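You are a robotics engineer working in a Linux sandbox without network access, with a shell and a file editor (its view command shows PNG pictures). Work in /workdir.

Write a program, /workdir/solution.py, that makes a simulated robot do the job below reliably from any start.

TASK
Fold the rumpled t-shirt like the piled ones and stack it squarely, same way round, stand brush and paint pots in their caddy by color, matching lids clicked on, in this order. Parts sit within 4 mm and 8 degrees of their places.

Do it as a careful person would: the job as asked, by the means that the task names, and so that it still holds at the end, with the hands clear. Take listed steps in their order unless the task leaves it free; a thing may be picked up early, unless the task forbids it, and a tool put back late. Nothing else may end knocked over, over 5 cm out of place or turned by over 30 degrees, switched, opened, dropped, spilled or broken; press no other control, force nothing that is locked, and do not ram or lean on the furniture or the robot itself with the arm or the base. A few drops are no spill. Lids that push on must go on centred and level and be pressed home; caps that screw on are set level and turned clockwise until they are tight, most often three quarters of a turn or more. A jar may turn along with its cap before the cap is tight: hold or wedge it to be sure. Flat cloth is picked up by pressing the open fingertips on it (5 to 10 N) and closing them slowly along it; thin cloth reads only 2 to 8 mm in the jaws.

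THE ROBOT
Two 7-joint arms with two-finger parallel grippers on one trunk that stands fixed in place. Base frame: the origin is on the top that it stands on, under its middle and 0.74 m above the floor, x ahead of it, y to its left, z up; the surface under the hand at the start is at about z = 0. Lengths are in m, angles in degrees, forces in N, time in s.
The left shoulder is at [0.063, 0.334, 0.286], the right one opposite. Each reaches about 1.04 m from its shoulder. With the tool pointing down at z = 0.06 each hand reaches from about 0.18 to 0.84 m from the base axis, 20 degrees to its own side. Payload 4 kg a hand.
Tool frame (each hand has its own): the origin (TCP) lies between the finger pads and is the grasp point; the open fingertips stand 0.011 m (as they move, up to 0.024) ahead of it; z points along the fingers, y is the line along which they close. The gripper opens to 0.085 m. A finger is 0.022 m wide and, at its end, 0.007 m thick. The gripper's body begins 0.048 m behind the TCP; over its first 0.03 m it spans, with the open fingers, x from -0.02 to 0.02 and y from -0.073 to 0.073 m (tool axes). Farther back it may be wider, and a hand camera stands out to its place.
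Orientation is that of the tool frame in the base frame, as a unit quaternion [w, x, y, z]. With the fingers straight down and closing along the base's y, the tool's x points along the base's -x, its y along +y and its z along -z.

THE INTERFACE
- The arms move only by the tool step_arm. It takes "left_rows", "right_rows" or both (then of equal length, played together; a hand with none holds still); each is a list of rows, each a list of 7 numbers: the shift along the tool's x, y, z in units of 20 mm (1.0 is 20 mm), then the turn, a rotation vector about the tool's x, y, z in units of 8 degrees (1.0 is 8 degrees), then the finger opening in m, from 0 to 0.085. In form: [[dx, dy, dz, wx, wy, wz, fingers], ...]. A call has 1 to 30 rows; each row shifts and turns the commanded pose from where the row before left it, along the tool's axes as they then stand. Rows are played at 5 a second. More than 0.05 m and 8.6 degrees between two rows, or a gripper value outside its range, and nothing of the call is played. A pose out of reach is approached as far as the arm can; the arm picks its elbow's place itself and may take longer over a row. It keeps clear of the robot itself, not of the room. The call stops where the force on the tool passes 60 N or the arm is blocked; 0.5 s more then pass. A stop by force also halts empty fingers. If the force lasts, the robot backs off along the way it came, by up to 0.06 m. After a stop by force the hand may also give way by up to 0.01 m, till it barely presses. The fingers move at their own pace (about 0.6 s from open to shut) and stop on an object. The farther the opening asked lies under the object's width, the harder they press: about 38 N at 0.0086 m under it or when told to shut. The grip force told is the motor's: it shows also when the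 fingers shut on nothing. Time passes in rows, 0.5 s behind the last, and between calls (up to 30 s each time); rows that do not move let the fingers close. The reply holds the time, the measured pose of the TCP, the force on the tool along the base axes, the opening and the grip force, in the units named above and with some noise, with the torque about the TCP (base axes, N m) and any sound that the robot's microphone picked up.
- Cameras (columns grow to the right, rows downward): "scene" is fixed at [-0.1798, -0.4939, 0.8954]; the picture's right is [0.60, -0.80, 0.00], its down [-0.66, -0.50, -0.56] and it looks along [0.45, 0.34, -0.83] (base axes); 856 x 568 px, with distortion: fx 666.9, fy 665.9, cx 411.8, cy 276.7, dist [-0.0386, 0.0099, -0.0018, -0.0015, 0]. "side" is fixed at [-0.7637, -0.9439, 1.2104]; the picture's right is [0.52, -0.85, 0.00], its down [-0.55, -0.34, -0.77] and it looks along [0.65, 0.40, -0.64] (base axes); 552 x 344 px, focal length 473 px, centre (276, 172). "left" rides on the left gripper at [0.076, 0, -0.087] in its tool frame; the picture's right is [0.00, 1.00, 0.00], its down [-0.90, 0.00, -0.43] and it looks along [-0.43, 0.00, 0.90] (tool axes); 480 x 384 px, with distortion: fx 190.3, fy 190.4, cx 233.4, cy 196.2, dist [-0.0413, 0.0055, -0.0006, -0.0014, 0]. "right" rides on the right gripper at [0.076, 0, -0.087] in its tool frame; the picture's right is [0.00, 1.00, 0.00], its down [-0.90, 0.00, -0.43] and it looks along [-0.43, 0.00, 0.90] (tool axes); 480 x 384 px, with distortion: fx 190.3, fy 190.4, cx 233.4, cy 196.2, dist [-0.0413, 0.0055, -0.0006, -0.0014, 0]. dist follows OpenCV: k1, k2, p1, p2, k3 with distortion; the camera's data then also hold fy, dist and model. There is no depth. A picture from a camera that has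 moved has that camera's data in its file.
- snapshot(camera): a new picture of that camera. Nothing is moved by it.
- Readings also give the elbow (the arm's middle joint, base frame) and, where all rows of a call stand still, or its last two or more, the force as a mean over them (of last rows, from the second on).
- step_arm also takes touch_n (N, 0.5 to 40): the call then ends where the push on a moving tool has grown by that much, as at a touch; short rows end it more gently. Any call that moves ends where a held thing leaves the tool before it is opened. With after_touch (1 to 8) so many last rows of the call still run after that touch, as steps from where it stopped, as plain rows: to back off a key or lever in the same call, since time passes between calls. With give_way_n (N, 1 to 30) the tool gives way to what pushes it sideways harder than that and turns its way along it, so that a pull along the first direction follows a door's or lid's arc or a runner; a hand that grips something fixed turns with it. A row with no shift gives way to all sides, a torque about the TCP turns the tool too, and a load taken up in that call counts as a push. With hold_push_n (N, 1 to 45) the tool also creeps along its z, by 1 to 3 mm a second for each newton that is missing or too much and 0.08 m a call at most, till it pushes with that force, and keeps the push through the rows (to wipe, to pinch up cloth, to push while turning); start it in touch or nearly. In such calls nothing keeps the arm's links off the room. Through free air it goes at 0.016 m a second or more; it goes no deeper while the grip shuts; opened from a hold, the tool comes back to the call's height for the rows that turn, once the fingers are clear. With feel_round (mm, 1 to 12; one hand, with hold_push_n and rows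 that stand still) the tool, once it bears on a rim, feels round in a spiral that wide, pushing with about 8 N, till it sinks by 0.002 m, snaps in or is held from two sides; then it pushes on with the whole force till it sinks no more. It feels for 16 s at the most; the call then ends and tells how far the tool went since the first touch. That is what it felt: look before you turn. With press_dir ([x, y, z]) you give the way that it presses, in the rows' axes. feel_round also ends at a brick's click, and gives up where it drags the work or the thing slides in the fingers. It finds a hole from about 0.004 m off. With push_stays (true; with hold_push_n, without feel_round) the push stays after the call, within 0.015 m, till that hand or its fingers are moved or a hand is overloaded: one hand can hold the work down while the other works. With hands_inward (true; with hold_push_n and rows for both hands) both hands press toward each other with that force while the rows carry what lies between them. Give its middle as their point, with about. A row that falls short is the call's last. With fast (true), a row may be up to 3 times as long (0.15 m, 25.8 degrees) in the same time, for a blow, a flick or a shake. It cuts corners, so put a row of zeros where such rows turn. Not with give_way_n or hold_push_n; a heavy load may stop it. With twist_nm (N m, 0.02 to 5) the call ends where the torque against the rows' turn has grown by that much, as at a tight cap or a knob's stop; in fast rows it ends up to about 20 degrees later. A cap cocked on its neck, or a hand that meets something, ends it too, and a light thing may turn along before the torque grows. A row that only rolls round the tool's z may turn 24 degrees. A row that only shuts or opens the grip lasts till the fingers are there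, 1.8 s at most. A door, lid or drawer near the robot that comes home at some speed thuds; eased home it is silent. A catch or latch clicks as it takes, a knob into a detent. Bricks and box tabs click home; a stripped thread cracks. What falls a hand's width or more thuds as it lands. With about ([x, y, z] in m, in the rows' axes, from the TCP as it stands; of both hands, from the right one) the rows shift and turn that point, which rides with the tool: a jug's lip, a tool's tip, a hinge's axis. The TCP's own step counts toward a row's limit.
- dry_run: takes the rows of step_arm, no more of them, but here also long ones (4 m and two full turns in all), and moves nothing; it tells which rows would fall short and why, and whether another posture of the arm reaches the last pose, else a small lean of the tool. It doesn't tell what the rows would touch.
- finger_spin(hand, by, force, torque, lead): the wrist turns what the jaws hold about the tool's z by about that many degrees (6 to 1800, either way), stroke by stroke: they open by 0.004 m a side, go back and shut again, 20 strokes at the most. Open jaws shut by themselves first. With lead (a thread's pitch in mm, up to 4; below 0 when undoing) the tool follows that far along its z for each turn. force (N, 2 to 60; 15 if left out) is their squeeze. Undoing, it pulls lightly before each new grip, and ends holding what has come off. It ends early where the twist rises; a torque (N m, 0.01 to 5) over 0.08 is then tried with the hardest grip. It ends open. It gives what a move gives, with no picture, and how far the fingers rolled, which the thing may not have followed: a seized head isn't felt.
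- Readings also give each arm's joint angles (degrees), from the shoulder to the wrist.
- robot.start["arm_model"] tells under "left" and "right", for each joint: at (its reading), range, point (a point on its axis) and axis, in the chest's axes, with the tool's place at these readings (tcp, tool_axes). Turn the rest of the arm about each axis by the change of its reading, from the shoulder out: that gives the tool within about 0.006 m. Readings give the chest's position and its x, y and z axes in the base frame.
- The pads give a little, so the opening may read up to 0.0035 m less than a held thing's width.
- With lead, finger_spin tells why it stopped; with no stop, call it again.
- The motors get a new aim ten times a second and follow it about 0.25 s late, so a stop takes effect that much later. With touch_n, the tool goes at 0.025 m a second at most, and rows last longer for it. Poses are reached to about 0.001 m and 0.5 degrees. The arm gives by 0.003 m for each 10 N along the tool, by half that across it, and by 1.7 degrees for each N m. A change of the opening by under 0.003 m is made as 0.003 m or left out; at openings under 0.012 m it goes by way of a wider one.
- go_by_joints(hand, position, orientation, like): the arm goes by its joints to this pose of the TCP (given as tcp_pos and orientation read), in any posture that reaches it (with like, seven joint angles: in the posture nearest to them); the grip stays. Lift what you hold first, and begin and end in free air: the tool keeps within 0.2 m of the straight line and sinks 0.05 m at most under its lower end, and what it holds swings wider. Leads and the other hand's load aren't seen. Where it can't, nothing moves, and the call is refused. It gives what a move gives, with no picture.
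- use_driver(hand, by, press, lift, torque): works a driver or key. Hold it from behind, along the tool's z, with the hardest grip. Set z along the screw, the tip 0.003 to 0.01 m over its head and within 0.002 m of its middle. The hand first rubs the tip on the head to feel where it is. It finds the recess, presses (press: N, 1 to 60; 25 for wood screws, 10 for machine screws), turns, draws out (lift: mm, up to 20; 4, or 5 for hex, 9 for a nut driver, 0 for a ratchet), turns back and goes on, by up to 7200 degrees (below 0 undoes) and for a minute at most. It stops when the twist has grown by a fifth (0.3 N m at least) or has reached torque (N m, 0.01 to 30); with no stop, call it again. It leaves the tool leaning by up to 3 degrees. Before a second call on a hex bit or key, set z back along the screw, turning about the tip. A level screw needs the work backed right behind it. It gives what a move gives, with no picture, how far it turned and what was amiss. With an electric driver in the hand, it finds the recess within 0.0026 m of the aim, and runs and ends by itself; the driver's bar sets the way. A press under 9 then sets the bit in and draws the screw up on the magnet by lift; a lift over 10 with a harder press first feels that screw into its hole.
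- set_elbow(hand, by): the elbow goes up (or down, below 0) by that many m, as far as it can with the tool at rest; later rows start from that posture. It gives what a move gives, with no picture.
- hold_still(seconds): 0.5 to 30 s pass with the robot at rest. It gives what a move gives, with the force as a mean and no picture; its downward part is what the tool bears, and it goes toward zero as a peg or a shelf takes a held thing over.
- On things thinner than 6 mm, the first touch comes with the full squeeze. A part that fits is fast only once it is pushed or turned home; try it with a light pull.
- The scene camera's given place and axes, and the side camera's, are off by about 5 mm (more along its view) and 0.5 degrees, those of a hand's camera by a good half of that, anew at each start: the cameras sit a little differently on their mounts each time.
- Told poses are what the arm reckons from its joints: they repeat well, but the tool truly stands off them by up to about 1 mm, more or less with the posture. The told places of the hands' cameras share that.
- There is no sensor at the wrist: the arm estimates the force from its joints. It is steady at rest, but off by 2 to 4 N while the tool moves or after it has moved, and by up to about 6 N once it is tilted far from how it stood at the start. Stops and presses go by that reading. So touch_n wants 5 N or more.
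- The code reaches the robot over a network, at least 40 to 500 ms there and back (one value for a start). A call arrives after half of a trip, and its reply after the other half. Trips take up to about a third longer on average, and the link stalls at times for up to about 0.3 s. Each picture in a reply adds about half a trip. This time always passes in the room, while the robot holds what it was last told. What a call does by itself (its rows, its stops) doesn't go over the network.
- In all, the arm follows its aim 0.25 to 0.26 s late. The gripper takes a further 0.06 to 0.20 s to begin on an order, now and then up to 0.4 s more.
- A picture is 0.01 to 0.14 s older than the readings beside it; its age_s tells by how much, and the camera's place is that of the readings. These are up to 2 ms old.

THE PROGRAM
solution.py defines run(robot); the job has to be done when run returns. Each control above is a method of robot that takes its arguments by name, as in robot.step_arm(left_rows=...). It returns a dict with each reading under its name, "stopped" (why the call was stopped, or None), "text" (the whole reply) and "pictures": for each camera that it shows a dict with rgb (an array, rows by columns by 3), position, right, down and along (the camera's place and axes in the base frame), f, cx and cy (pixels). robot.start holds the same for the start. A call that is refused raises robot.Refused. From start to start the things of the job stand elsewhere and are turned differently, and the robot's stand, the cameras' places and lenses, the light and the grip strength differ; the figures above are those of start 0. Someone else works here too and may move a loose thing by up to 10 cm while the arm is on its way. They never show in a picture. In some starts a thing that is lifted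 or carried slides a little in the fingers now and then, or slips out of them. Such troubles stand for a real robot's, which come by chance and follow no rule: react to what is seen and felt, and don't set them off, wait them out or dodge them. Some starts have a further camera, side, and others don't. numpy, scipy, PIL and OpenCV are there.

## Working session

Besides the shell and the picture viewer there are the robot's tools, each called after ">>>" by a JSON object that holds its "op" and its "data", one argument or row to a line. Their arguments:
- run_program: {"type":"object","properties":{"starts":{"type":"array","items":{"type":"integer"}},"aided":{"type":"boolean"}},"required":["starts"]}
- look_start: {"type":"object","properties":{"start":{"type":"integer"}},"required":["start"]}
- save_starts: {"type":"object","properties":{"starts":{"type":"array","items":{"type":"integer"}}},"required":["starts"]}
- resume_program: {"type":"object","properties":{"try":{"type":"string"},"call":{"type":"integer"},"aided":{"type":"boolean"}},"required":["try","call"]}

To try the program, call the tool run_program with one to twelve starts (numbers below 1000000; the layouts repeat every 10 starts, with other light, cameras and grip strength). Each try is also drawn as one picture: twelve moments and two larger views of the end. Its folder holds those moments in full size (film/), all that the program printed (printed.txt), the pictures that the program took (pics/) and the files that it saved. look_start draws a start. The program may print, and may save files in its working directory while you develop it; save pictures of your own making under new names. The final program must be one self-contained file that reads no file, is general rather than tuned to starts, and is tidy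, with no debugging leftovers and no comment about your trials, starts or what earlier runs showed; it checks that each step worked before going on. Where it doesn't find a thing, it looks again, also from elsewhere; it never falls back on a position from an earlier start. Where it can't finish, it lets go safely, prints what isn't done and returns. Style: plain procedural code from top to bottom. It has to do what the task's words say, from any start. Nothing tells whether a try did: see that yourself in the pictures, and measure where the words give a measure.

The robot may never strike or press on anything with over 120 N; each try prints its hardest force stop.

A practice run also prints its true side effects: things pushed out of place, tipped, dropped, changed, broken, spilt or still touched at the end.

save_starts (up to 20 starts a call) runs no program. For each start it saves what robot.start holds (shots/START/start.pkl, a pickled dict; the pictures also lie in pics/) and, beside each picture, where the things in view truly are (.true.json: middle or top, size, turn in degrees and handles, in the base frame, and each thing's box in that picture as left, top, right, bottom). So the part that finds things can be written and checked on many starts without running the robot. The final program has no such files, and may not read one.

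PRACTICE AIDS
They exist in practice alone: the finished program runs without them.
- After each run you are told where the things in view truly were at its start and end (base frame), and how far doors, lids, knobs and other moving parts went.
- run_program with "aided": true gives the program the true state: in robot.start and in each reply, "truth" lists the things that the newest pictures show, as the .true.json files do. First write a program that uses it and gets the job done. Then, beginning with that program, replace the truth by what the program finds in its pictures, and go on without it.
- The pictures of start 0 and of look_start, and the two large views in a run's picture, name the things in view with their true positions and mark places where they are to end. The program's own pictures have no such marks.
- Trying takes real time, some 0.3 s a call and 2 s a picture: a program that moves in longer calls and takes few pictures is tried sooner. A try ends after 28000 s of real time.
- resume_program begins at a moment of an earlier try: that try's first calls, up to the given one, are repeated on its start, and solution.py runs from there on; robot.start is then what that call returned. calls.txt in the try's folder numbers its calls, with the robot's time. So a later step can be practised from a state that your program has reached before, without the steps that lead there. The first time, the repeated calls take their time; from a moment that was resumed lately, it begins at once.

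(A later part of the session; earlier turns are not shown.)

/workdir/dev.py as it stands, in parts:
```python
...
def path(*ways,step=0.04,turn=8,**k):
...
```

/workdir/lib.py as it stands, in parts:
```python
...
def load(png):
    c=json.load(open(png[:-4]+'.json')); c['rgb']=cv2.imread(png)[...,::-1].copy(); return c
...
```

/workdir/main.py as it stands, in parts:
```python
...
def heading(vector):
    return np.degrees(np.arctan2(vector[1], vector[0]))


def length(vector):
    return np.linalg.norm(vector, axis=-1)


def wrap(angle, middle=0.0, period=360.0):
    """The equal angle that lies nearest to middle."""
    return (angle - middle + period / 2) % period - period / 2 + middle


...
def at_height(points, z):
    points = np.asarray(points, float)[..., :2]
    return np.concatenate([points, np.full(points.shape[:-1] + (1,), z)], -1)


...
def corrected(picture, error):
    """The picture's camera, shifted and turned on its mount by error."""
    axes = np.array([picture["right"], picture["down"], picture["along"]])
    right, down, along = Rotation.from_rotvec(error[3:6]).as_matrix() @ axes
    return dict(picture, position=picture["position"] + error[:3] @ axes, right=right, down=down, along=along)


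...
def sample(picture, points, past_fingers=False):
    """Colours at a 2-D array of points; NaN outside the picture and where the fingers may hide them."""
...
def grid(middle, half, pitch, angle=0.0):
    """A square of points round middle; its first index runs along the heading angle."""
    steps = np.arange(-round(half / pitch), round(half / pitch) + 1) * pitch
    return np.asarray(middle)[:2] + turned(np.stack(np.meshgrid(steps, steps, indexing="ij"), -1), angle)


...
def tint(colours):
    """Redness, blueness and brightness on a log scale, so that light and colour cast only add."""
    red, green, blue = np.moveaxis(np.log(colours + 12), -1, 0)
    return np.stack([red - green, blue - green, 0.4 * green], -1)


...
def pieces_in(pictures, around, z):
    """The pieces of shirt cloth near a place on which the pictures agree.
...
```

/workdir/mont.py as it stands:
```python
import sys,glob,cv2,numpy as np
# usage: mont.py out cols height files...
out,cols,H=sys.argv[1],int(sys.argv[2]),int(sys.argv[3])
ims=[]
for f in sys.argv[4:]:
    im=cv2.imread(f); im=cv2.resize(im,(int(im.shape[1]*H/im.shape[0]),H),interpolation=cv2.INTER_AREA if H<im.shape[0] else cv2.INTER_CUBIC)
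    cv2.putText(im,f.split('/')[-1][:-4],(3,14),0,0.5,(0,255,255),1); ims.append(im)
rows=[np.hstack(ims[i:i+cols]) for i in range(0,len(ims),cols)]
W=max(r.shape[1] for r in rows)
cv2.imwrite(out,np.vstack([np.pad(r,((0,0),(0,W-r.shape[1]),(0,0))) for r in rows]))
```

>>> {"op": "run_program", "data": {
  "starts": [0,1,3,6,7,9],
  "aided": true
}}

```text
start 0: the program ran to its end; ended at 100 s after 32 calls; force stops 0; side effects: none; picture: runs/021_start0/film.png
truly, at the start (base frame, m): purple t-shirt middle [0.14, -0.099, 0.032], its own corners (two of the hem, then the upper outer ends) [[0.094, -0.18, 0.004], [0.162, -0.13, 0.001], [0.242, -0.096, 0.003], [0.052, -0.063, 0.009]], the middle of its top edge [0.165, -0.012, 0.01], 22% lying open; orange paint pot middle [0.364, -0.435, 0.028], turned -45.0 degrees; black paint pot middle [0.415, -0.486, 0.028], turned -45.0 degrees; green paint pot middle [0.313, -0.384, 0.028], turned -45.0 degrees; stencil brush middle [0.272, -0.527, 0.042], turned -45.0 degrees; orange pot lid middle [0.37, -0.537, 0.012], turned -45.0 degrees; black pot lid middle [0.262, -0.429, 0.012], turned -45.0 degrees; green pot lid middle [0.316, -0.483, 0.012], turned -45.0 degrees; paint caddy middle [0.428, -0.371, 0.018], turned -45.0 degrees; paint board middle [0.357, -0.442, 0.003], turned -45.0 degrees; orange napkin middle [0.737, -0.148, 0.014], its own corners [[0.801, -0.157, 0.001], [0.782, -0.065, 0.004], [0.633, -0.167, 0.001], [0.773, -0.258, 0.001]], 34% lying open
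truly, at the end (base frame, m): purple t-shirt middle [0.422, 0.027, 0.006], its own corners (two of the hem, then the upper outer ends) [[0.424, 0.23, 0.024], [0.632, 0.039, 0.018], [0.473, -0.12, 0.001], [0.288, 0.089, 0.001]], the middle of its top edge [0.298, -0.096, 0.002], 83% lying open; orange paint pot middle [0.364, -0.435, 0.028], turned -45.0 degrees; black paint pot middle [0.415, -0.486, 0.028], turned -45.0 degrees; green paint pot middle [0.313, -0.384, 0.028], turned -45.0 degrees; stencil brush middle [0.272, -0.527, 0.042], turned -45.0 degrees; orange pot lid middle [0.37, -0.537, 0.012], turned -45.0 degrees; black pot lid middle [0.262, -0.429, 0.012], turned -45.0 degrees; green pot lid middle [0.316, -0.483, 0.012], turned -45.0 degrees; orange napkin middle [0.737, -0.148, 0.014], its own corners [[0.801, -0.157, 0.001], [0.782, -0.065, 0.004], [0.633, -0.167, 0.001], [0.773, -0.258, 0.001]], 34% lying open; paint caddy middle [0.428, -0.371, 0.018], turned -45.0 degrees; paint board middle [0.357, -0.442, 0.003], turned -45.0 degrees

start 1: the program ran to its end; ended at 40 s after 28 calls; force stops 0; side effects: none; picture: runs/021_start1/film.png
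truly, at the start (base frame, m): purple t-shirt middle [0.104, -0.134, 0.032], its own corners (two of the hem, then the upper outer ends) [[0.059, -0.216, 0.004], [0.127, -0.165, 0.001], [0.207, -0.132, 0.003], [0.017, -0.099, 0.009]], the middle of its top edge [0.129, -0.047, 0.01], 22% lying open; orange paint pot middle [0.329, -0.47, 0.028], turned -45.0 degrees; black paint pot middle [0.38, -0.521, 0.028], turned -45.0 degrees; green paint pot middle [0.278, -0.419, 0.028], turned -45.0 degrees; stencil brush middle [0.237, -0.562, 0.042], turned -45.0 degrees; orange pot lid middle [0.334, -0.572, 0.012], turned -45.0 degrees; black pot lid middle [0.227, -0.465, 0.012], turned -45.0 degrees; green pot lid middle [0.281, -0.518, 0.012], turned -45.0 degrees; paint caddy middle [0.392, -0.407, 0.018], turned -45.0 degrees; paint board middle [0.322, -0.477, 0.003], turned -45.0 degrees; orange napkin middle [0.701, -0.183, 0.014], its own corners [[0.766, -0.192, 0.001], [0.746, -0.101, 0.004], [0.598, -0.202, 0.001], [0.738, -0.294, 0.001]], 34% lying open
truly, at the end (base frame, m): purple t-shirt middle [0.104, -0.134, 0.032], its own corners (two of the hem, then the upper outer ends) [[0.059, -0.216, 0.004], [0.127, -0.165, 0.001], [0.207, -0.132, 0.003], [0.017, -0.099, 0.009]], the middle of its top edge [0.129, -0.047, 0.01], 22% lying open; orange paint pot middle [0.329, -0.47, 0.028], turned -45.0 degrees; black paint pot middle [0.38, -0.521, 0.028], turned -45.0 degrees; green paint pot middle [0.278, -0.419, 0.028], turned -45.0 degrees; stencil brush middle [0.237, -0.562, 0.042], turned -45.0 degrees; orange pot lid middle [0.334, -0.572, 0.012], turned -45.0 degrees; black pot lid middle [0.227, -0.465, 0.012], turned -45.0 degrees; green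 pot lid middle [0.281, -0.518, 0.012], turned -45.0 degrees; orange napkin middle [0.701, -0.183, 0.014], its own corners [[0.766, -0.192, 0.001], [0.746, -0.101, 0.004], [0.598, -0.202, 0.001], [0.738, -0.294, 0.001]], 34% lying open; paint caddy middle [0.392, -0.407, 0.018], turned -45.0 degrees; paint board middle [0.322, -0.477, 0.003], turned -45.0 degrees

start 3: the program ran to its end; ended at 92 s after 32 calls; force stops 0; side effects: none; picture: runs/021_start3/film.png
truly, at the start (base frame, m): purple t-shirt middle [0.14, -0.169, 0.032], its own corners (two of the hem, then the upper outer ends) [[0.094, -0.251, 0.004], [0.162, -0.201, 0.001], [0.242, -0.167, 0.003], [0.052, -0.134, 0.009]], the middle of its top edge [0.165, -0.082, 0.01], 22% lying open; orange paint pot middle [0.364, -0.506, 0.028], turned -45.0 degrees; black paint pot middle [0.415, -0.556, 0.028], turned -45.0 degrees; green paint pot middle [0.313, -0.455, 0.028], turned -45.0 degrees; stencil brush middle [0.272, -0.598, 0.042], turned -45.0 degrees; orange pot lid middle [0.37, -0.607, 0.012], turned -45.0 degrees; black pot lid middle [0.262, -0.5, 0.012], turned -45.0 degrees; green pot lid middle [0.316, -0.554, 0.012], turned -45.0 degrees; paint caddy middle [0.428, -0.442, 0.018], turned -45.0 degrees; paint board middle [0.357, -0.513, 0.003], turned -45.0 degrees
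truly, at the end (base frame, m): purple t-shirt middle [0.375, -0.018, 0.005], its own corners (two of the hem, then the upper outer ends) [[0.407, 0.218, 0.017], [0.594, 0.027, 0.008], [0.426, -0.178, 0.001], [0.197, 0.038, 0.001]], the middle of its top edge [0.258, -0.151, 0.002], 90% lying open; orange paint pot middle [0.364, -0.506, 0.028], turned -45.0 degrees; black paint pot middle [0.415, -0.556, 0.028], turned -45.0 degrees; green paint pot middle [0.313, -0.455, 0.028], turned -45.0 degrees; stencil brush middle [0.272, -0.598, 0.042], turned -45.0 degrees; orange pot lid middle [0.37, -0.607, 0.012], turned -45.0 degrees; black pot lid middle [0.262, -0.5, 0.012], turned -45.0 degrees; green pot lid middle [0.316, -0.554, 0.012], turned -45.0 degrees; orange napkin middle [0.737, -0.219, 0.014], its own corners [[0.801, -0.228, 0.001], [0.782, -0.136, 0.004], [0.633, -0.237, 0.001], [0.773, -0.329, 0.001]], 34% lying open; paint caddy middle [0.428, -0.442, 0.018], turned -45.0 degrees; paint board middle [0.357, -0.513, 0.003], turned -45.0 degrees

start 6: the program ran to its end; ended at 97 s after 32 calls; force stops 0; side effects: none; picture: runs/021_start6/film.png
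truly, at the start (base frame, m): purple t-shirt middle [0.175, -0.134, 0.032], its own corners (two of the hem, then the upper outer ends) [[0.129, -0.216, 0.004], [0.197, -0.165, 0.001], [0.278, -0.132, 0.003], [0.088, -0.099, 0.009]], the middle of its top edge [0.2, -0.047, 0.01], 22% lying open; orange paint pot middle [0.4, -0.47, 0.028], turned -45.0 degrees; black paint pot middle [0.45, -0.521, 0.028], turned -45.0 degrees; green paint pot middle [0.349, -0.419, 0.028], turned -45.0 degrees; stencil brush middle [0.308, -0.562, 0.042], turned -45.0 degrees; orange pot lid middle [0.405, -0.572, 0.012], turned -45.0 degrees; black pot lid middle [0.298, -0.465, 0.012], turned -45.0 degrees; green pot lid middle [0.351, -0.518, 0.012], turned -45.0 degrees; paint caddy middle [0.463, -0.407, 0.018], turned -45.0 degrees; paint board middle [0.392, -0.477, 0.003], turned -45.0 degrees
truly, at the end (base frame, m): purple t-shirt middle [0.434, 0.016, 0.004], its own corners (two of the hem, then the upper outer ends) [[0.438, 0.237, 0.012], [0.628, 0.029, 0.007], [0.467, -0.16, 0.022], [0.211, 0.086, 0.004]], the middle of its top edge [0.324, -0.117, 0.002], 88% lying open; orange paint pot middle [0.4, -0.47, 0.028], turned -45.0 degrees; black paint pot middle [0.45, -0.521, 0.028], turned -45.0 degrees; green paint pot middle [0.349, -0.419, 0.028], turned -45.0 degrees; stencil brush middle [0.308, -0.562, 0.042], turned -45.0 degrees; orange pot lid middle [0.405, -0.572, 0.012], turned -45.0 degrees; black pot lid middle [0.298, -0.465, 0.012], turned -45.0 degrees; green pot lid middle [0.351, -0.518, 0.012], turned -45.0 degrees; orange napkin middle [0.772, -0.183, 0.014], its own corners [[0.837, -0.192, 0.001], [0.817, -0.101, 0.004], [0.669, -0.202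, 0.001], [0.808, -0.294, 0.001]], 34% lying open; paint caddy middle [0.463, -0.407, 0.018], turned -45.0 degrees; paint board middle [0.392, -0.477, 0.003], turned -45.0 degrees

start 7: the program ran to its end; ended at 97 s after 32 calls; force stops 0; side effects: none; picture: runs/021_start7/film.png
truly, at the start (base frame, m): purple t-shirt middle [0.069, -0.169, 0.032], its own corners (two of the hem, then the upper outer ends) [[0.023, -0.251, 0.004], [0.091, -0.201, 0.001], [0.172, -0.167, 0.003], [-0.018, -0.134, 0.009]], the middle of its top edge [0.094, -0.082, 0.01], 22% lying open; orange paint pot middle [0.293, -0.506, 0.028], turned -45.0 degrees; black paint pot middle [0.344, -0.556, 0.028], turned -45.0 degrees; green paint pot middle [0.243, -0.455, 0.028], turned -45.0 degrees; stencil brush middle [0.202, -0.598, 0.042], turned -45.0 degrees; orange pot lid middle [0.299, -0.607, 0.012], turned -45.0 degrees; black pot lid middle [0.192, -0.5, 0.012], turned -45.0 degrees; green pot lid middle [0.245, -0.554, 0.012], turned -45.0 degrees; paint board middle [0.286, -0.513, 0.003], turned -45.0 degrees
truly, at the end (base frame, m): purple t-shirt middle [0.332, -0.051, 0.006], its own corners (two of the hem, then the upper outer ends) [[0.382, 0.173, 0.017], [0.55, -0.031, 0.007], [0.382, -0.277, 0.007], [0.185, 0.013, 0.005]], the middle of its top edge [0.189, -0.158, 0.002], 85% lying open; orange paint pot middle [0.293, -0.506, 0.028], turned -45.0 degrees; black paint pot middle [0.344, -0.556, 0.028], turned -45.0 degrees; green paint pot middle [0.243, -0.455, 0.028], turned -45.0 degrees; stencil brush middle [0.202, -0.598, 0.042], turned -45.0 degrees; orange pot lid middle [0.299, -0.607, 0.012], turned -45.0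 degrees; black pot lid middle [0.192, -0.5, 0.012], turned -45.0 degrees; green pot lid middle [0.245, -0.554, 0.012], turned -45.0 degrees; orange napkin middle [0.666, -0.219, 0.014], its own corners [[0.731, -0.228, 0.001], [0.711, -0.136, 0.004], [0.562, -0.237, 0.001], [0.702, -0.329, 0.001]], 34% lying open; paint caddy middle [0.357, -0.442, 0.018], turned -45.0 degrees; paint board middle [0.286, -0.513, 0.003], turned -45.0 degrees

start 9: the program ran to its end; ended at 99 s after 36 calls; force stops 0; side effects: none; picture: runs/021_start9/film.png
truly, at the start (base frame, m): purple t-shirt middle [0.069, -0.169, 0.032], its own corners (two of the hem, then the upper outer ends) [[0.023, -0.251, 0.004], [0.091, -0.201, 0.001], [0.172, -0.167, 0.003], [-0.018, -0.134, 0.009]], the middle of its top edge [0.094, -0.082, 0.01], 22% lying open; orange paint pot middle [0.293, -0.506, 0.028], turned -45.0 degrees; black paint pot middle [0.344, -0.556, 0.028], turned -45.0 degrees; green paint pot middle [0.243, -0.455, 0.028], turned -45.0 degrees; stencil brush middle [0.202, -0.598, 0.042], turned -45.0 degrees; orange pot lid middle [0.299, -0.607, 0.012], turned -45.0 degrees; black pot lid middle [0.192, -0.5, 0.012], turned -45.0 degrees; green pot lid middle [0.245, -0.554, 0.012], turned -45.0 degrees; orange napkin middle [0.666, -0.219, 0.014], its own corners [[0.731, -0.228, 0.001], [0.711, -0.136, 0.004], [0.562, -0.237, 0.001], [0.702, -0.329, 0.001]], 34% lying open; paint board middle [0.286, -0.513, 0.003], turned -45.0 degrees
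truly, at the end (base frame, m): purple t-shirt middle [0.375, 0.042, 0.015], its own corners (two of the hem, then the upper outer ends) [[0.18, 0.14, 0.002], [0.286, 0.05, 0.002], [0.543, -0.097, 0.002], [0.331, 0.161, 0.001]], the middle of its top edge [0.474, 0.051, 0.004], 40% lying open; orange paint pot middle [0.293, -0.506, 0.028], turned -45.0 degrees; black paint pot middle [0.344, -0.556, 0.028], turned -45.0 degrees; green paint pot middle [0.243, -0.455, 0.028], turned -45.0 degrees; stencil brush middle [0.202, -0.598, 0.042], turned -45.0 degrees; orange pot lid middle [0.299, -0.607, 0.012], turned -45.0 degrees; black pot lid middle [0.192, -0.5, 0.012], turned -45.0 degrees; green pot lid middle [0.245, -0.554, 0.012], turned -45.0 degrees; orange napkin middle [0.666, -0.219, 0.014], its own corners [[0.731, -0.228, 0.001], [0.711, -0.136, 0.004], [0.562, -0.237, 0.001], [0.702, -0.329, 0.001]], 34% lying open; paint caddy middle [0.357, -0.442, 0.018], turned -45.0 degrees; paint board middle [0.286, -0.513, 0.003], turned -45.0 degrees
```

```bash
cd /workdir; python mont.py v/a.png 6 270 $(for s in 0 3 6 7 9; do ls runs/021_start$s/m*.png | tail -4; done) runs/021_start1/m0[2-5].png; grep -h "reach\|STOP" runs/021_start*/log.txt | cut -c1-330 | head -12; grep -h HEM_OF runs/021_start{0,3,6,7,9}/log.txt | cut -c1-40 | tr '\n' ' '
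```

```text
#11 t=38.5 rt=217 {'touch_n': 6} l[0.2458, 0.1595, 0.4185] F[0.9, -1.8, 0.9] o=0.0039/13.0 r[0.5551, -0.1505, 0.4203] F[0.2, 0.1, 1.1] o=0.0031/9.8 STOP stopped in row 28 (right hand): touch 
#6 t=17.0 rt=20  l[0.2461, -0.1491, 0.3997] F[0.1, -0.8, -0.1] o=0.0851/0.0 r[0.5243, -0.2538, 0.2995] F[1.8, 1.6, -0.9] o=0.0851/0.1  ['left hand out of reach, approached as far as the arm can: row 5 (row 5: the arm would meet the other arm; short by 0.012 m and 0.0 degrees)']
#8 t=18.9 rt=24  l[0.2321, -0.1491, 0.3827] F[-0.2, -1.6, 0.5] o=0.0305/0.1 r[0.4881, -0.2407, 0.2792] F[0.2, 0.7, 0.9] o=0.0305/0.0  ['left hand out of reach, approached as far as the arm can: row 2 (row 2: the arm would meet the other arm; short by 0.019 m and 7.0 degrees)']
#13 t=24.8 rt=32  l[0.2475, -0.1483, 0.3982] F[-0.5, -0.8, -1.3] o=0.0353/0.0 r[0.5248, -0.2526, 0.2994] F[-0.7, 0.9, -0.6] o=0.0356/0.1  ['left hand out of reach, approached as far as the arm can: row 5 (row 5: the arm would meet the other arm; short by 0.015 m and 0.0 degrees)']
#15 t=26.2 rt=35  l[0.2335, -0.147, 0.3817] F[-1.0, -1.4, 0.1] o=0.0305/0.1 r[0.4857, -0.2396, 0.2777] F[0.6, -1.1, -0.6] o=0.0305/0.1  ['left hand out of reach, approached as far as the arm can: row 2 (row 2: the arm would meet the other arm; short by 0.022 m and 8.0 degrees)']
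#20 t=32.2 rt=44  l[0.2471, -0.1489, 0.3995] F[-0.5, -0.4, 0.1] o=0.0353/0.2 r[0.5251, -0.2536, 0.3004] F[0.4, 1.3, -0.9] o=0.0356/0.1  ['left hand out of reach, approached as far as the arm can: row 5 (row 5: the arm would meet the other arm; short by 0.015 m and 0.0 degrees)']
#22 t=34.1 rt=48  l[0.2305, -0.1477, 0.3796] F[-0.2, -2.1, -0.1] o=0.0305/0.1 r[0.4862, -0.2395, 0.2788] F[-0.5, 1.8, -0.6] o=0.0305/0.0  ['left hand out of reach, approached as far as the arm can: row 2 (row 2: the arm would meet the other arm; short by 0.018 m and 6.0 degrees)']
#27 t=39.8 rt=56  l[0.2482, -0.1478, 0.3985] F[-0.2, -0.4, 0.3] o=0.0353/0.1 r[0.5247, -0.2532, 0.2995] F[0.1, 0.7, -0.1] o=0.0356/0.0  ['left hand out of reach, approached as far as the arm can: row 5 (row 5: the arm would meet the other arm; short by 0.015 m and 0.0 degrees)']
#11 t=36.7 rt=233 {'touch_n': 6} l[0.2037, 0.1298, 0.4194] F[1.9, -3.5, 0.6] o=0.0046/24.9 r[0.5236, -0.1911, 0.421] F[-3.0, 2.3, 1.3] o=0.0035/9.7 STOP stopped in row 30 (left hand): touch 
#11 t=38.1 rt=210 {'touch_n': 6} l[0.2512, 0.1725, 0.4189] F[0.6, -4.6, -2.3] o=0.0037/20.1 r[0.5675, -0.1567, 0.4206] F[1.9, 0.6, -0.4] o=0.0037/2.8 STOP stopped in row 29 (left hand): touch 
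#11 t=38.9 rt=216 {'touch_n': 6} l[0.1623, 0.0941, 0.4218] F[4.3, -3.0, -0.5] o=0.004/4.9 r[0.489, -0.2324, 0.42] F[-2.6, 4.5, -2.2] o=0.0036/6.2 STOP stopped in row 29 (right hand): touch 
#11 t=36.3 rt=210 {'touch_n': 6} l[0.1804, 0.0978, 0.4208] F[0.0, -0.2, -0.4] o=0.0039/7.7 r[0.4938, -0.2256, 0.4182] F[-0.6, 1.0, -1.0] o=0.0/21.7 STOP stopped in row 29 (right hand): touch 
HEM_OF <(3767, 2)> -> (0.5362, 291.0000, HEM_OF <(12540, 2)> -> (0.9808, 39.0000, HEM_OF <(16838, 2)> -> (0.9700, 226.5000 HEM_OF <(15867, 2)> -> (0.9769, 228.0000 HEM_OF <(3519, 2)> -> (0.5429, 291.0000, HEM_OF <(11416, 2)> -> (0.9659, 51.0000, HEM_OF <(17081, 2)> -> (0.9397, 222.0000 HEM_OF <(16540, 2)> -> (0.9362, 225.0000 HEM_OF <(3706, 2)> -> (0.5603, 291.0000, HEM_OF <(12971, 2)> -> (0.9940, 37.5000, HEM_OF <(16667, 2)> -> (0.9966, 225.0000 HEM_OF <(17011, 2)> -> (0.9968, 225.0000 HEM_OF <(3627, 2)> -> (0.5297, 277.5000, HEM_OF <(11600, 2)> -> (0.9642, 48.0000, HEM_OF <(15816, 2)> -> (0.9459, 228.0000 HEM_OF <(15487, 2)> -> (0.9131, 219.0000 HEM_OF <(3691, 2)> -> (0.5317, 289.5000, HEM_OF <(3390, 2)> -> (0.5567, 33.0000,  HEM_OF <(6793, 2)> -> (0.9047, 9.0000, ( HEM_OF <(7123, 2)> -> (0.7785, 39.0000,  
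```

View /workdir/v/a.png

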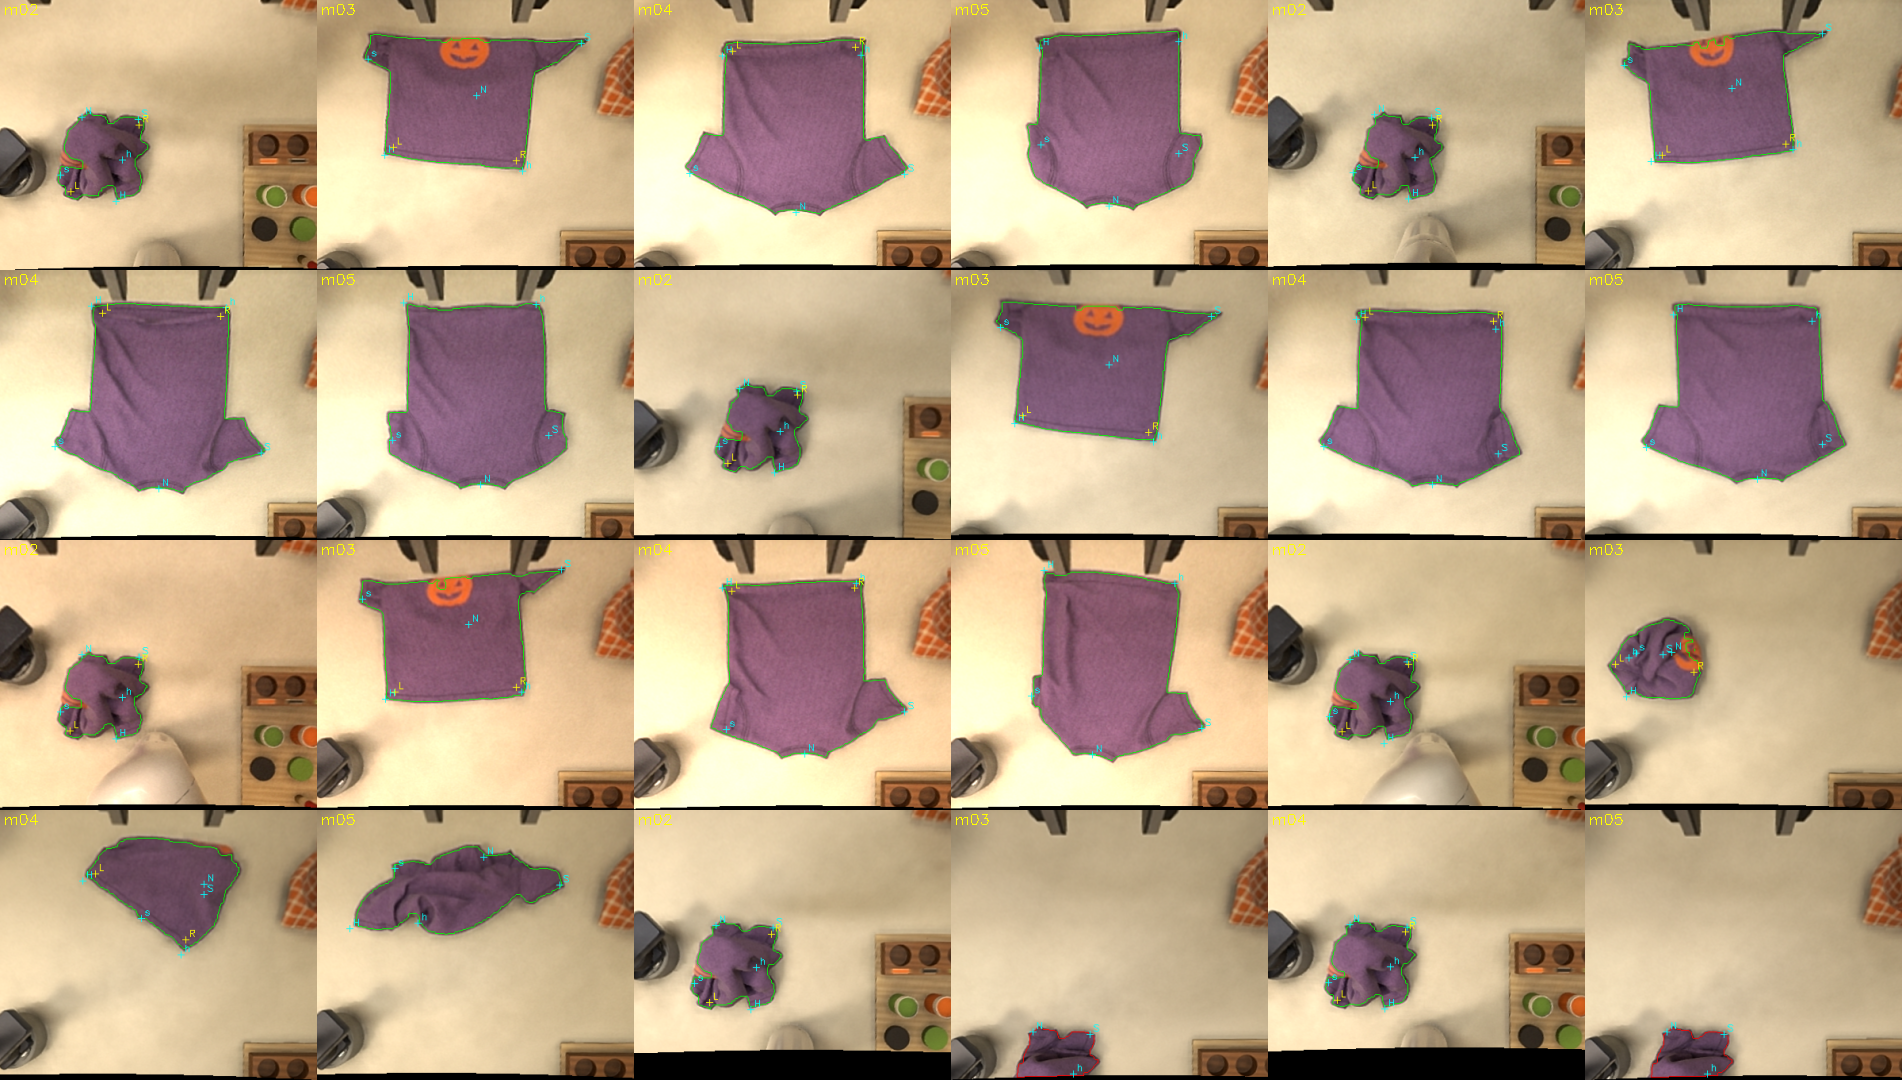

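```bash
cd /workdir; python - <<'E'
import pickle,numpy as np
np.set_printoptions(precision=2,suppress=True,linewidth=200)
for s in range(20):
    d=pickle.load(open(f'shots/{s}/start.pkl','rb'))
    print(s,*[f"{np.array(d[h+'_tcp_pos'])} {np.round(d[h+'_joint angles']).astype(int)} e{np.array(d[h+'_elbow'])}" for h in('left','right')])
for j in d['arm_model']['right']['joints'] if 'joints' in d['arm_model']['right'] else [d['arm_model']['right']]: print(j)
E
sed -n 1,4p runs/021_start1/calls.txt | cut -c1-200; sed -n 9,18p runs/021_start9/log.txt | cut -c1-220
```

```text
0 [ 0.54 -0.07  0.29] [ 40  47   1  38  -1  94 141] e[0.3  0.14 0.57] [ 0.41 -0.47  0.29] [  13   13   44   99  -10   72 -147] e[ 0.16 -0.32  0.69]
1 [ 0.45 -0.08  0.35] [ 48  38   3  45  -2  97 135] e[0.24 0.14 0.62] [ 0.42 -0.47  0.34] [  27   14   62   92  -13   82 -143] e[ 0.16 -0.29  0.69]
2 [ 0.54 -0.01  0.3 ] [ 32  41  -7  47   4  92 143] e[0.3  0.19 0.6 ] [ 0.07 -0.68  0.33] [-75   6  16  96  -2  78 -90] e[ 0.07 -0.37  0.71]
3 [ 0.46 -0.06  0.37] [ 44  36  -1  43   0 100 135] e[0.24 0.16 0.63] [ 0.41 -0.54  0.3 ] [  -6   16   33   91   -9   76 -140] e[ 0.18 -0.35  0.69]
4 [ 0.45 -0.09  0.26] [ 47  38   1  60  -1  82 134] e[0.24 0.14 0.62] [ 0.41 -0.5   0.31] [  13   13   49   94  -10   77 -143] e[ 0.16 -0.32  0.69]
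5 [ 0.46 -0.03  0.37] [ 41  32  -1  51   1  97 138] e[0.23 0.19 0.64] [ 0.41 -0.55  0.37] [  -9   14   32   80   -7   88 -140] e[ 0.16 -0.35  0.69]
6 [ 0.46 -0.05  0.37] [ 43  34  -1  47   0  99 136] e[0.24 0.17 0.63] [ 0.44 -0.53  0.37] [   0   19   42   77  -12   89 -140] e[ 0.2  -0.34  0.68]
7 [ 0.37 -0.07  0.36] [ 53  28   1  60   0  92 128] e[0.18 0.18 0.66] [ 0.07 -0.68  0.34] [-77   5  14  94  -1  81 -89] e[ 0.06 -0.37  0.71]
8 [ 0.46 -0.03  0.37] [ 42  33   1  50   0  98 138] e[0.23 0.18 0.64] [ 0.42 -0.53  0.29] [  -2   17   36   93  -10   73 -141] e[ 0.18 -0.34  0.69]
9 [ 0.45 -0.08  0.32] [ 37  39 -23  50  14  93 126] e[0.27 0.18 0.61] [ 0.07 -0.68  0.34] [-77   5  14  94  -1  80 -89] e[ 0.06 -0.37  0.7 ]
10 [ 0.45 -0.07  0.37] [ 46  38   1  41   0 101 135] e[0.24 0.15 0.62] [ 0.36 -0.46  0.36] [  -7    1   17   96    0   83 -156] e[ 0.07 -0.34  0.71]
11 [ 0.45 -0.07  0.37] [ 46  37   1  42   0 101 135] e[0.24 0.15 0.62] [ 0.37 -0.5   0.36] [   1    6   35   91   -4   84 -146] e[ 0.11 -0.34  0.7 ]
12 [ 0.46 -0.01  0.37] [ 33  31 -15  54   8  96 135] e[0.24 0.22 0.65] [ 0.07 -0.68  0.31] [-75   6  15  99  -2  75 -89] e[ 0.07 -0.38  0.7 ]
13 [ 0.46 -0.05  0.37] [ 40  35 -10  46   6  99 133] e[0.25 0.18 0.63] [ 0.41 -0.54  0.29] [  -5   17   35   92  -10   74 -139] e[ 0.18 -0.35  0.69]
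14 [ 0.46 -0.05  0.37] [ 43  34   0  47   0  99 137] e[0.24 0.17 0.63] [ 0.36 -0.52  0.33] [ -10    6   26   96   -3   79 -145] e[ 0.1  -0.34  0.7 ]
15 [ 0.46 -0.01  0.37] [ 41  30   2  55  -1  95 141] e[0.22 0.2  0.65] [ 0.45 -0.49  0.29] [  11   20   47   91  -15   76 -142] e[ 0.2  -0.31  0.68]
16 [ 0.37 -0.07  0.37] [ 55  27   5  59  -2  94 130] e[0.17 0.18 0.66] [ 0.42 -0.62  0.27] [ -30   23   14   84   -5   74 -136] e[ 0.2  -0.42  0.67]
17 [ 0.46 -0.03  0.37] [ 42  32   0  50   0  98 138] e[0.23 0.18 0.64] [ 0.06 -0.68  0.34] [-78   5  13  94  -1  80 -89] e[ 0.06 -0.37  0.7 ]
18 [ 0.46 -0.03  0.37] [ 42  33   1  49   0  98 138] e[0.23 0.18 0.64] [ 0.42 -0.46  0.36] [  28   15   63   86  -13   87 -144] e[ 0.16 -0.29  0.69]
19 [ 0.46 -0.06  0.37] [ 44  36   0  44   0 100 136] e[0.24 0.16 0.63] [ 0.07 -0.68  0.36] [-77   5  13  91  -1  84 -90] e[ 0.06 -0.37  0.7 ]
{'at': [-77.28, 4.88, 13.02, 91.31, -1.1, 83.89, -89.61], 'range': [[-175.0, 175.0], [-126.0, 126.0], [-175.0, 175.0], [2.0, 145.0], [-175.0, 175.0], [-117.0, 117.0], [-175.0, 175.0]], 'point': [[0.06, -0.33, -0.1283], [0.0548, -0.3312, 0.0], [0.0525, -0.3501, 0.2097], [0.0628, -0.3675, 0.4191], [0.0678, -0.5748, 0.397], [0.0673, -0.6802, 0.3858], [0.0675, -0.6803, 0.2183]], 'axis': [[0.0, 0.0, 1.0], [0.9755, 0.2202, 0.0], [-0.0187, 0.083, -0.9964], [0.9998, -0.0045, -0.0192], [0.0065, 0.9944, 0.1058], [1.0, -0.0065, 0.0], [0.0, 0.0006, 1.0]], 'slides': [False, False, False, False, False, False, False], 'tcp': [0.0675, -0.6804, 0.0763], 'tool_axes': [[-1.0, -0.0003, 0.0], [-0.0003, 1.0, -0.0006], [0.0, -0.0006, -1.0]]}
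1 4.4 s step_arm
2 8.5 s step_arm
3 8.6 s snapshot
4 11.8 s step_arm
#6 t=14.3 rt=17  l[0.1813, -0.2123, 0.3996] F[-1.6, 0.8, 1.0] o=0.0852/0.1 r[0.4953, -0.2864, 0.3003] F[-0.1, 0.6, 0.7] o=0.0852/0.1  
#7 snap left
MAP 2
TRUTH {'centre': [0.069, -0.169, 0.032], 'top_z': 0.115, 'lies_open': 0.22}
HEM_OF <(3691, 2)> -> (0.5317, 289.5000, ([ 0.1113 -0.087 ], [-0.0222 -0.1408]))
#8 t=19.5 rt=29  l[-0.0199, -0.1744, 0.038] F[-0.2, 1.9, 0.3] o=0.0297/0.1 r[0.1776, -0.1719, 0.0398] F[0.0, 1.5, -0.6] o=0.0303/0.0  
#9 t=26.2 rt=101  l[-0.021, -0.1751, 0.0271] F[-0.3, -0.2, 4.5] o=0.0045/8.2 r[0.1782, -0.1728, 0.0261] F[-0.6, 1.6, 1.5] o=0.0033/4.1  
PINCH {'left': array([-0.0204, -0.1739]), 'right': array([ 0.1713, -0.1728])} ({'left': np.float64(180.32782741784376), 'right': np.float64(180.32782741784376)},) True
#10 t=29.8 rt=154  l[0.2726, 0.0024, 0.4181] F[-0.3, -0.1, -0.1] o=0.0039/8.7 r[0.402, -0.1294, 0.4186] F[0.1, 0.5, -1.8] o=0.0027/3.7  
#11 t=36.3 rt=210 {'touch_n': 6} l[0.1804, 0.0978, 0.4208] F[0.0, -0.2, -0.4] o=0.0039/7.7 r[0.4938, -0.2256, 0.4182] F[-0.6, 1.0, -1.0] o=0.0/21.7 STOP stopped in row 29 (right hand): touch 
```

```bash
cd /workdir; python - <<'E'
import json,glob,numpy as np
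for s in range(20):
    got={}
    for f in glob.glob(f'shots/{s}/pics/*.true.json'):
        d=json.load(open(f)); d=d['things'] if isinstance(d,dict) and 'things' in d else d
        for t in d:
            if isinstance(t,dict) and 'fold' in t['name']: got[t['name']]=t
    print(s,[(n,t['centre'],t.get('yaw_deg',t.get('yaw'))) for n,t in got.items()])
print(list(got.values())[:1]); print(str(d)[:300])
E
python mont.py v/a.png 3 420 shots/{3,6,0}/pics/000_side.png shots/{3,2,4}/pics/000_scene.png
```

```text
0 []
1 []
2 []
3 []
4 []
5 []
6 []
7 []
8 []
9 []
10 []
11 []
12 []
13 []
14 []
15 []
16 []
17 []
18 []
19 []
[]
[{'name': 'purple t-shirt', 'centre': [0.069, -0.169, 0.032], 'corners': [[0.062, -0.272, 0.005], [0.178, -0.179, 0.011], [0.086, -0.079, 0.009], [-0.033, -0.137, 0.008]], 'top_z': 0.115, 'own_corners': [[0.023, -0.251, 0.004], [0.091, -0.201, 0.001], [0.172, -0.167, 0.003], [-0.018, -0.134, 0.009]]
```

View /workdir/v/a.png

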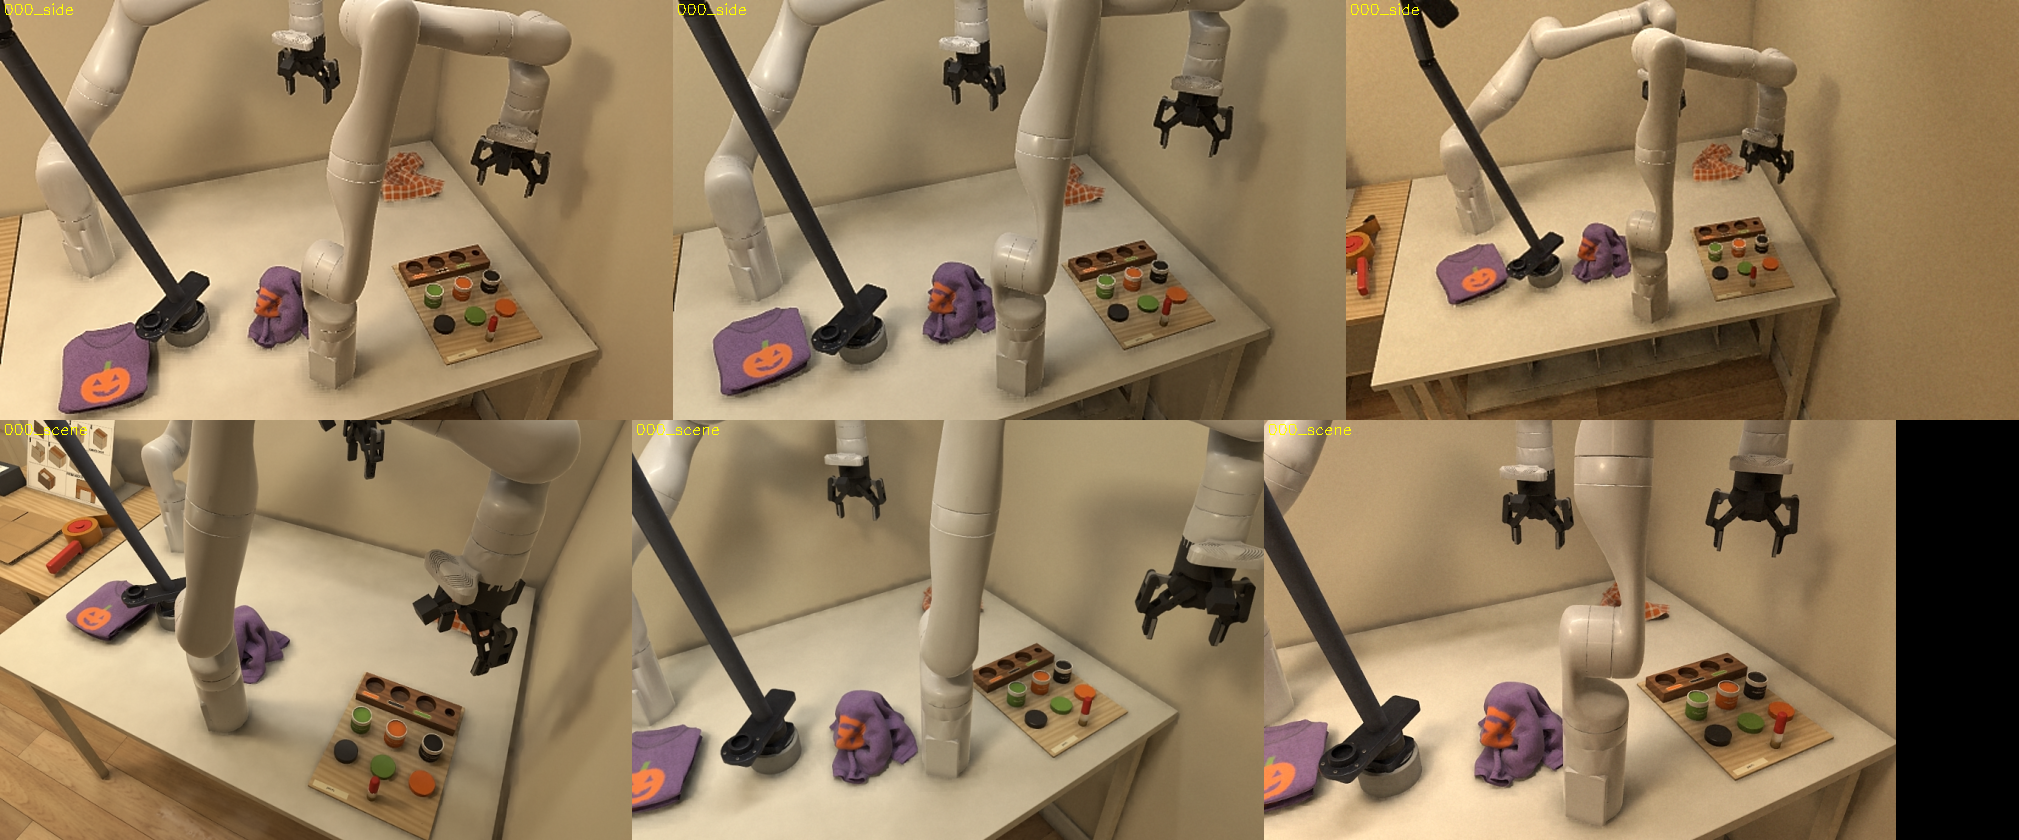

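```bash
cd /workdir; python - <<'E'
import json,glob,numpy as np
from lib import load
for s in range(20):
    got={}
    for f in glob.glob(f'shots/{s}/pics/*.true.json'):
        for t in json.load(open(f)):
            if 'shirt' in t['name'] and t['name']!='purple t-shirt' or 'pile' in t['name']: got[t['name']]=t
    if got: print(s,[{k:v for k,v in t.items() if k not in('box','corners','name','size','top_z')} for n,t in got.items()])
def hit(c,px,py,sc):
    d=np.array(c['along'])+(px*sc-c['cx'])/c['f']*np.array(c['right'])+(py*sc-c['cy'])/c['f']*np.array(c['down']); p=np.array(c['position']); return (p-d*p[1]/d[1]).round(3)
c=load('shots/3/pics/000_side.png'); sc=344/420
print([hit(c,*q,sc) for q in ((175,295),(100,185),(10,50),(200,273),(140,335))])
c=load('shots/0/pics/000_side.png')
print([hit(c,q[0]-1346,q[1],sc) for q in ((1538,250),(1428,62),(1408,5))])
E
```

```text
Traceback (most recent call last):
  File "<stdin>", line 7, in <module>
TypeError: string indices must be integers, not 'str'
```

```bash
cd /workdir; grep -l "pile\|folded" -r shots start0 runs/014_start*/truth.json 2>/dev/null | grep json | head -5; python - <<'E'
import json,glob,numpy as np
from lib import load
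import main as M
for s in range(20):
    names=set()
    for f in glob.glob(f'shots/{s}/pics/*.true.json'):
        d=json.load(open(f))
        if isinstance(d,dict): d=[x for v in d.values() if isinstance(v,list) for x in v]
        for t in d:
            if isinstance(t,dict) and ('shirt' in t['name'] and t['name']!='purple t-shirt' or 'pile' in t['name']): names.add(str((t['name'],t['centre'],t.get('yaw'),t.get('turn'))))
    if names: print(s,names)
def hit(c,px,py,sc):
    d=np.array(c['along'])+(px*sc-c['cx'])/c['f']*np.array(c['right'])+(py*sc-c['cy'])/c['f']*np.array(c['down']); p=np.array(c['position']); return (p-d*p[1]/d[1]).round(3)
c=load('shots/3/pics/000_side.png'); sc=344/420
print([hit(c,*q,sc) for q in ((175,295),(100,185),(10,50),(200,273),(140,335))])
c=load('shots/0/pics/000_side.png')
print([hit(c,q[0]-1346,q[1],sc) for q in ((1538,250),(1428,62),(1408,5))])
import cv2,os
for s in range(20):
    f=f'shots/{s}/pics/000_side.png'
    if not os.path.exists(f): continue
    c=load(f); c.setdefault('dist',[0]*5); c.setdefault('fy',c['f']); c=M.corrected(c,np.zeros(6))
    for p in M.pieces_in([dict(c,cy=c['cy'])],(-0.13,0.14),0.03) if 0 else []: pass
    P=M.grid((-0.15,0.15),0.25,0.0025); t=M.tint(M.sample(c,M.at_height(P,0.035),True))
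    pu=(t[...,1]-np.nanmedian(t[...,1])>0.25)&(P[...,0]<0.03); o=(t[...,0]>0.55)&(t[...,1]<-0.45)
    lab,n=M.ndimage.label(M.ndimage.binary_opening(pu,iterations=2)); b=lab==1+np.argmax(np.bincount(lab.ravel())[1:]); (x,y),wh,a=cv2.minAreaRect(P[b].astype('f'))
    o&=M.length(P-[x,y])<0.1
    print(s,np.round([x,y,*wh],3),round(M.wrap(a,M.heading([x,y]-P[o].mean(0)),90)),end='; ')
E
```

```text
[array([-0.009,  0.   ,  0.109]), array([-0.096,  0.   ,  0.456]), array([-0.156,  0.   ,  0.707]), array([0.072, 0.   , 0.099]), array([-0.117,  0.   ,  0.101])]
[array([0.006, 0.   , 0.108]), array([-0.151,  0.   ,  0.727]), array([-0.156,  0.   ,  0.837])]
0 [-0.105  0.162  0.193  0.171] 63; Traceback (most recent call last):
  File "<stdin>", line 26, in <module>
    return _wrapfunc(a, 'argmax', axis=axis, out=out, **kwds)
    return bound(*args, **kwds)
ValueError: attempt to get argmax of an empty sequence
```

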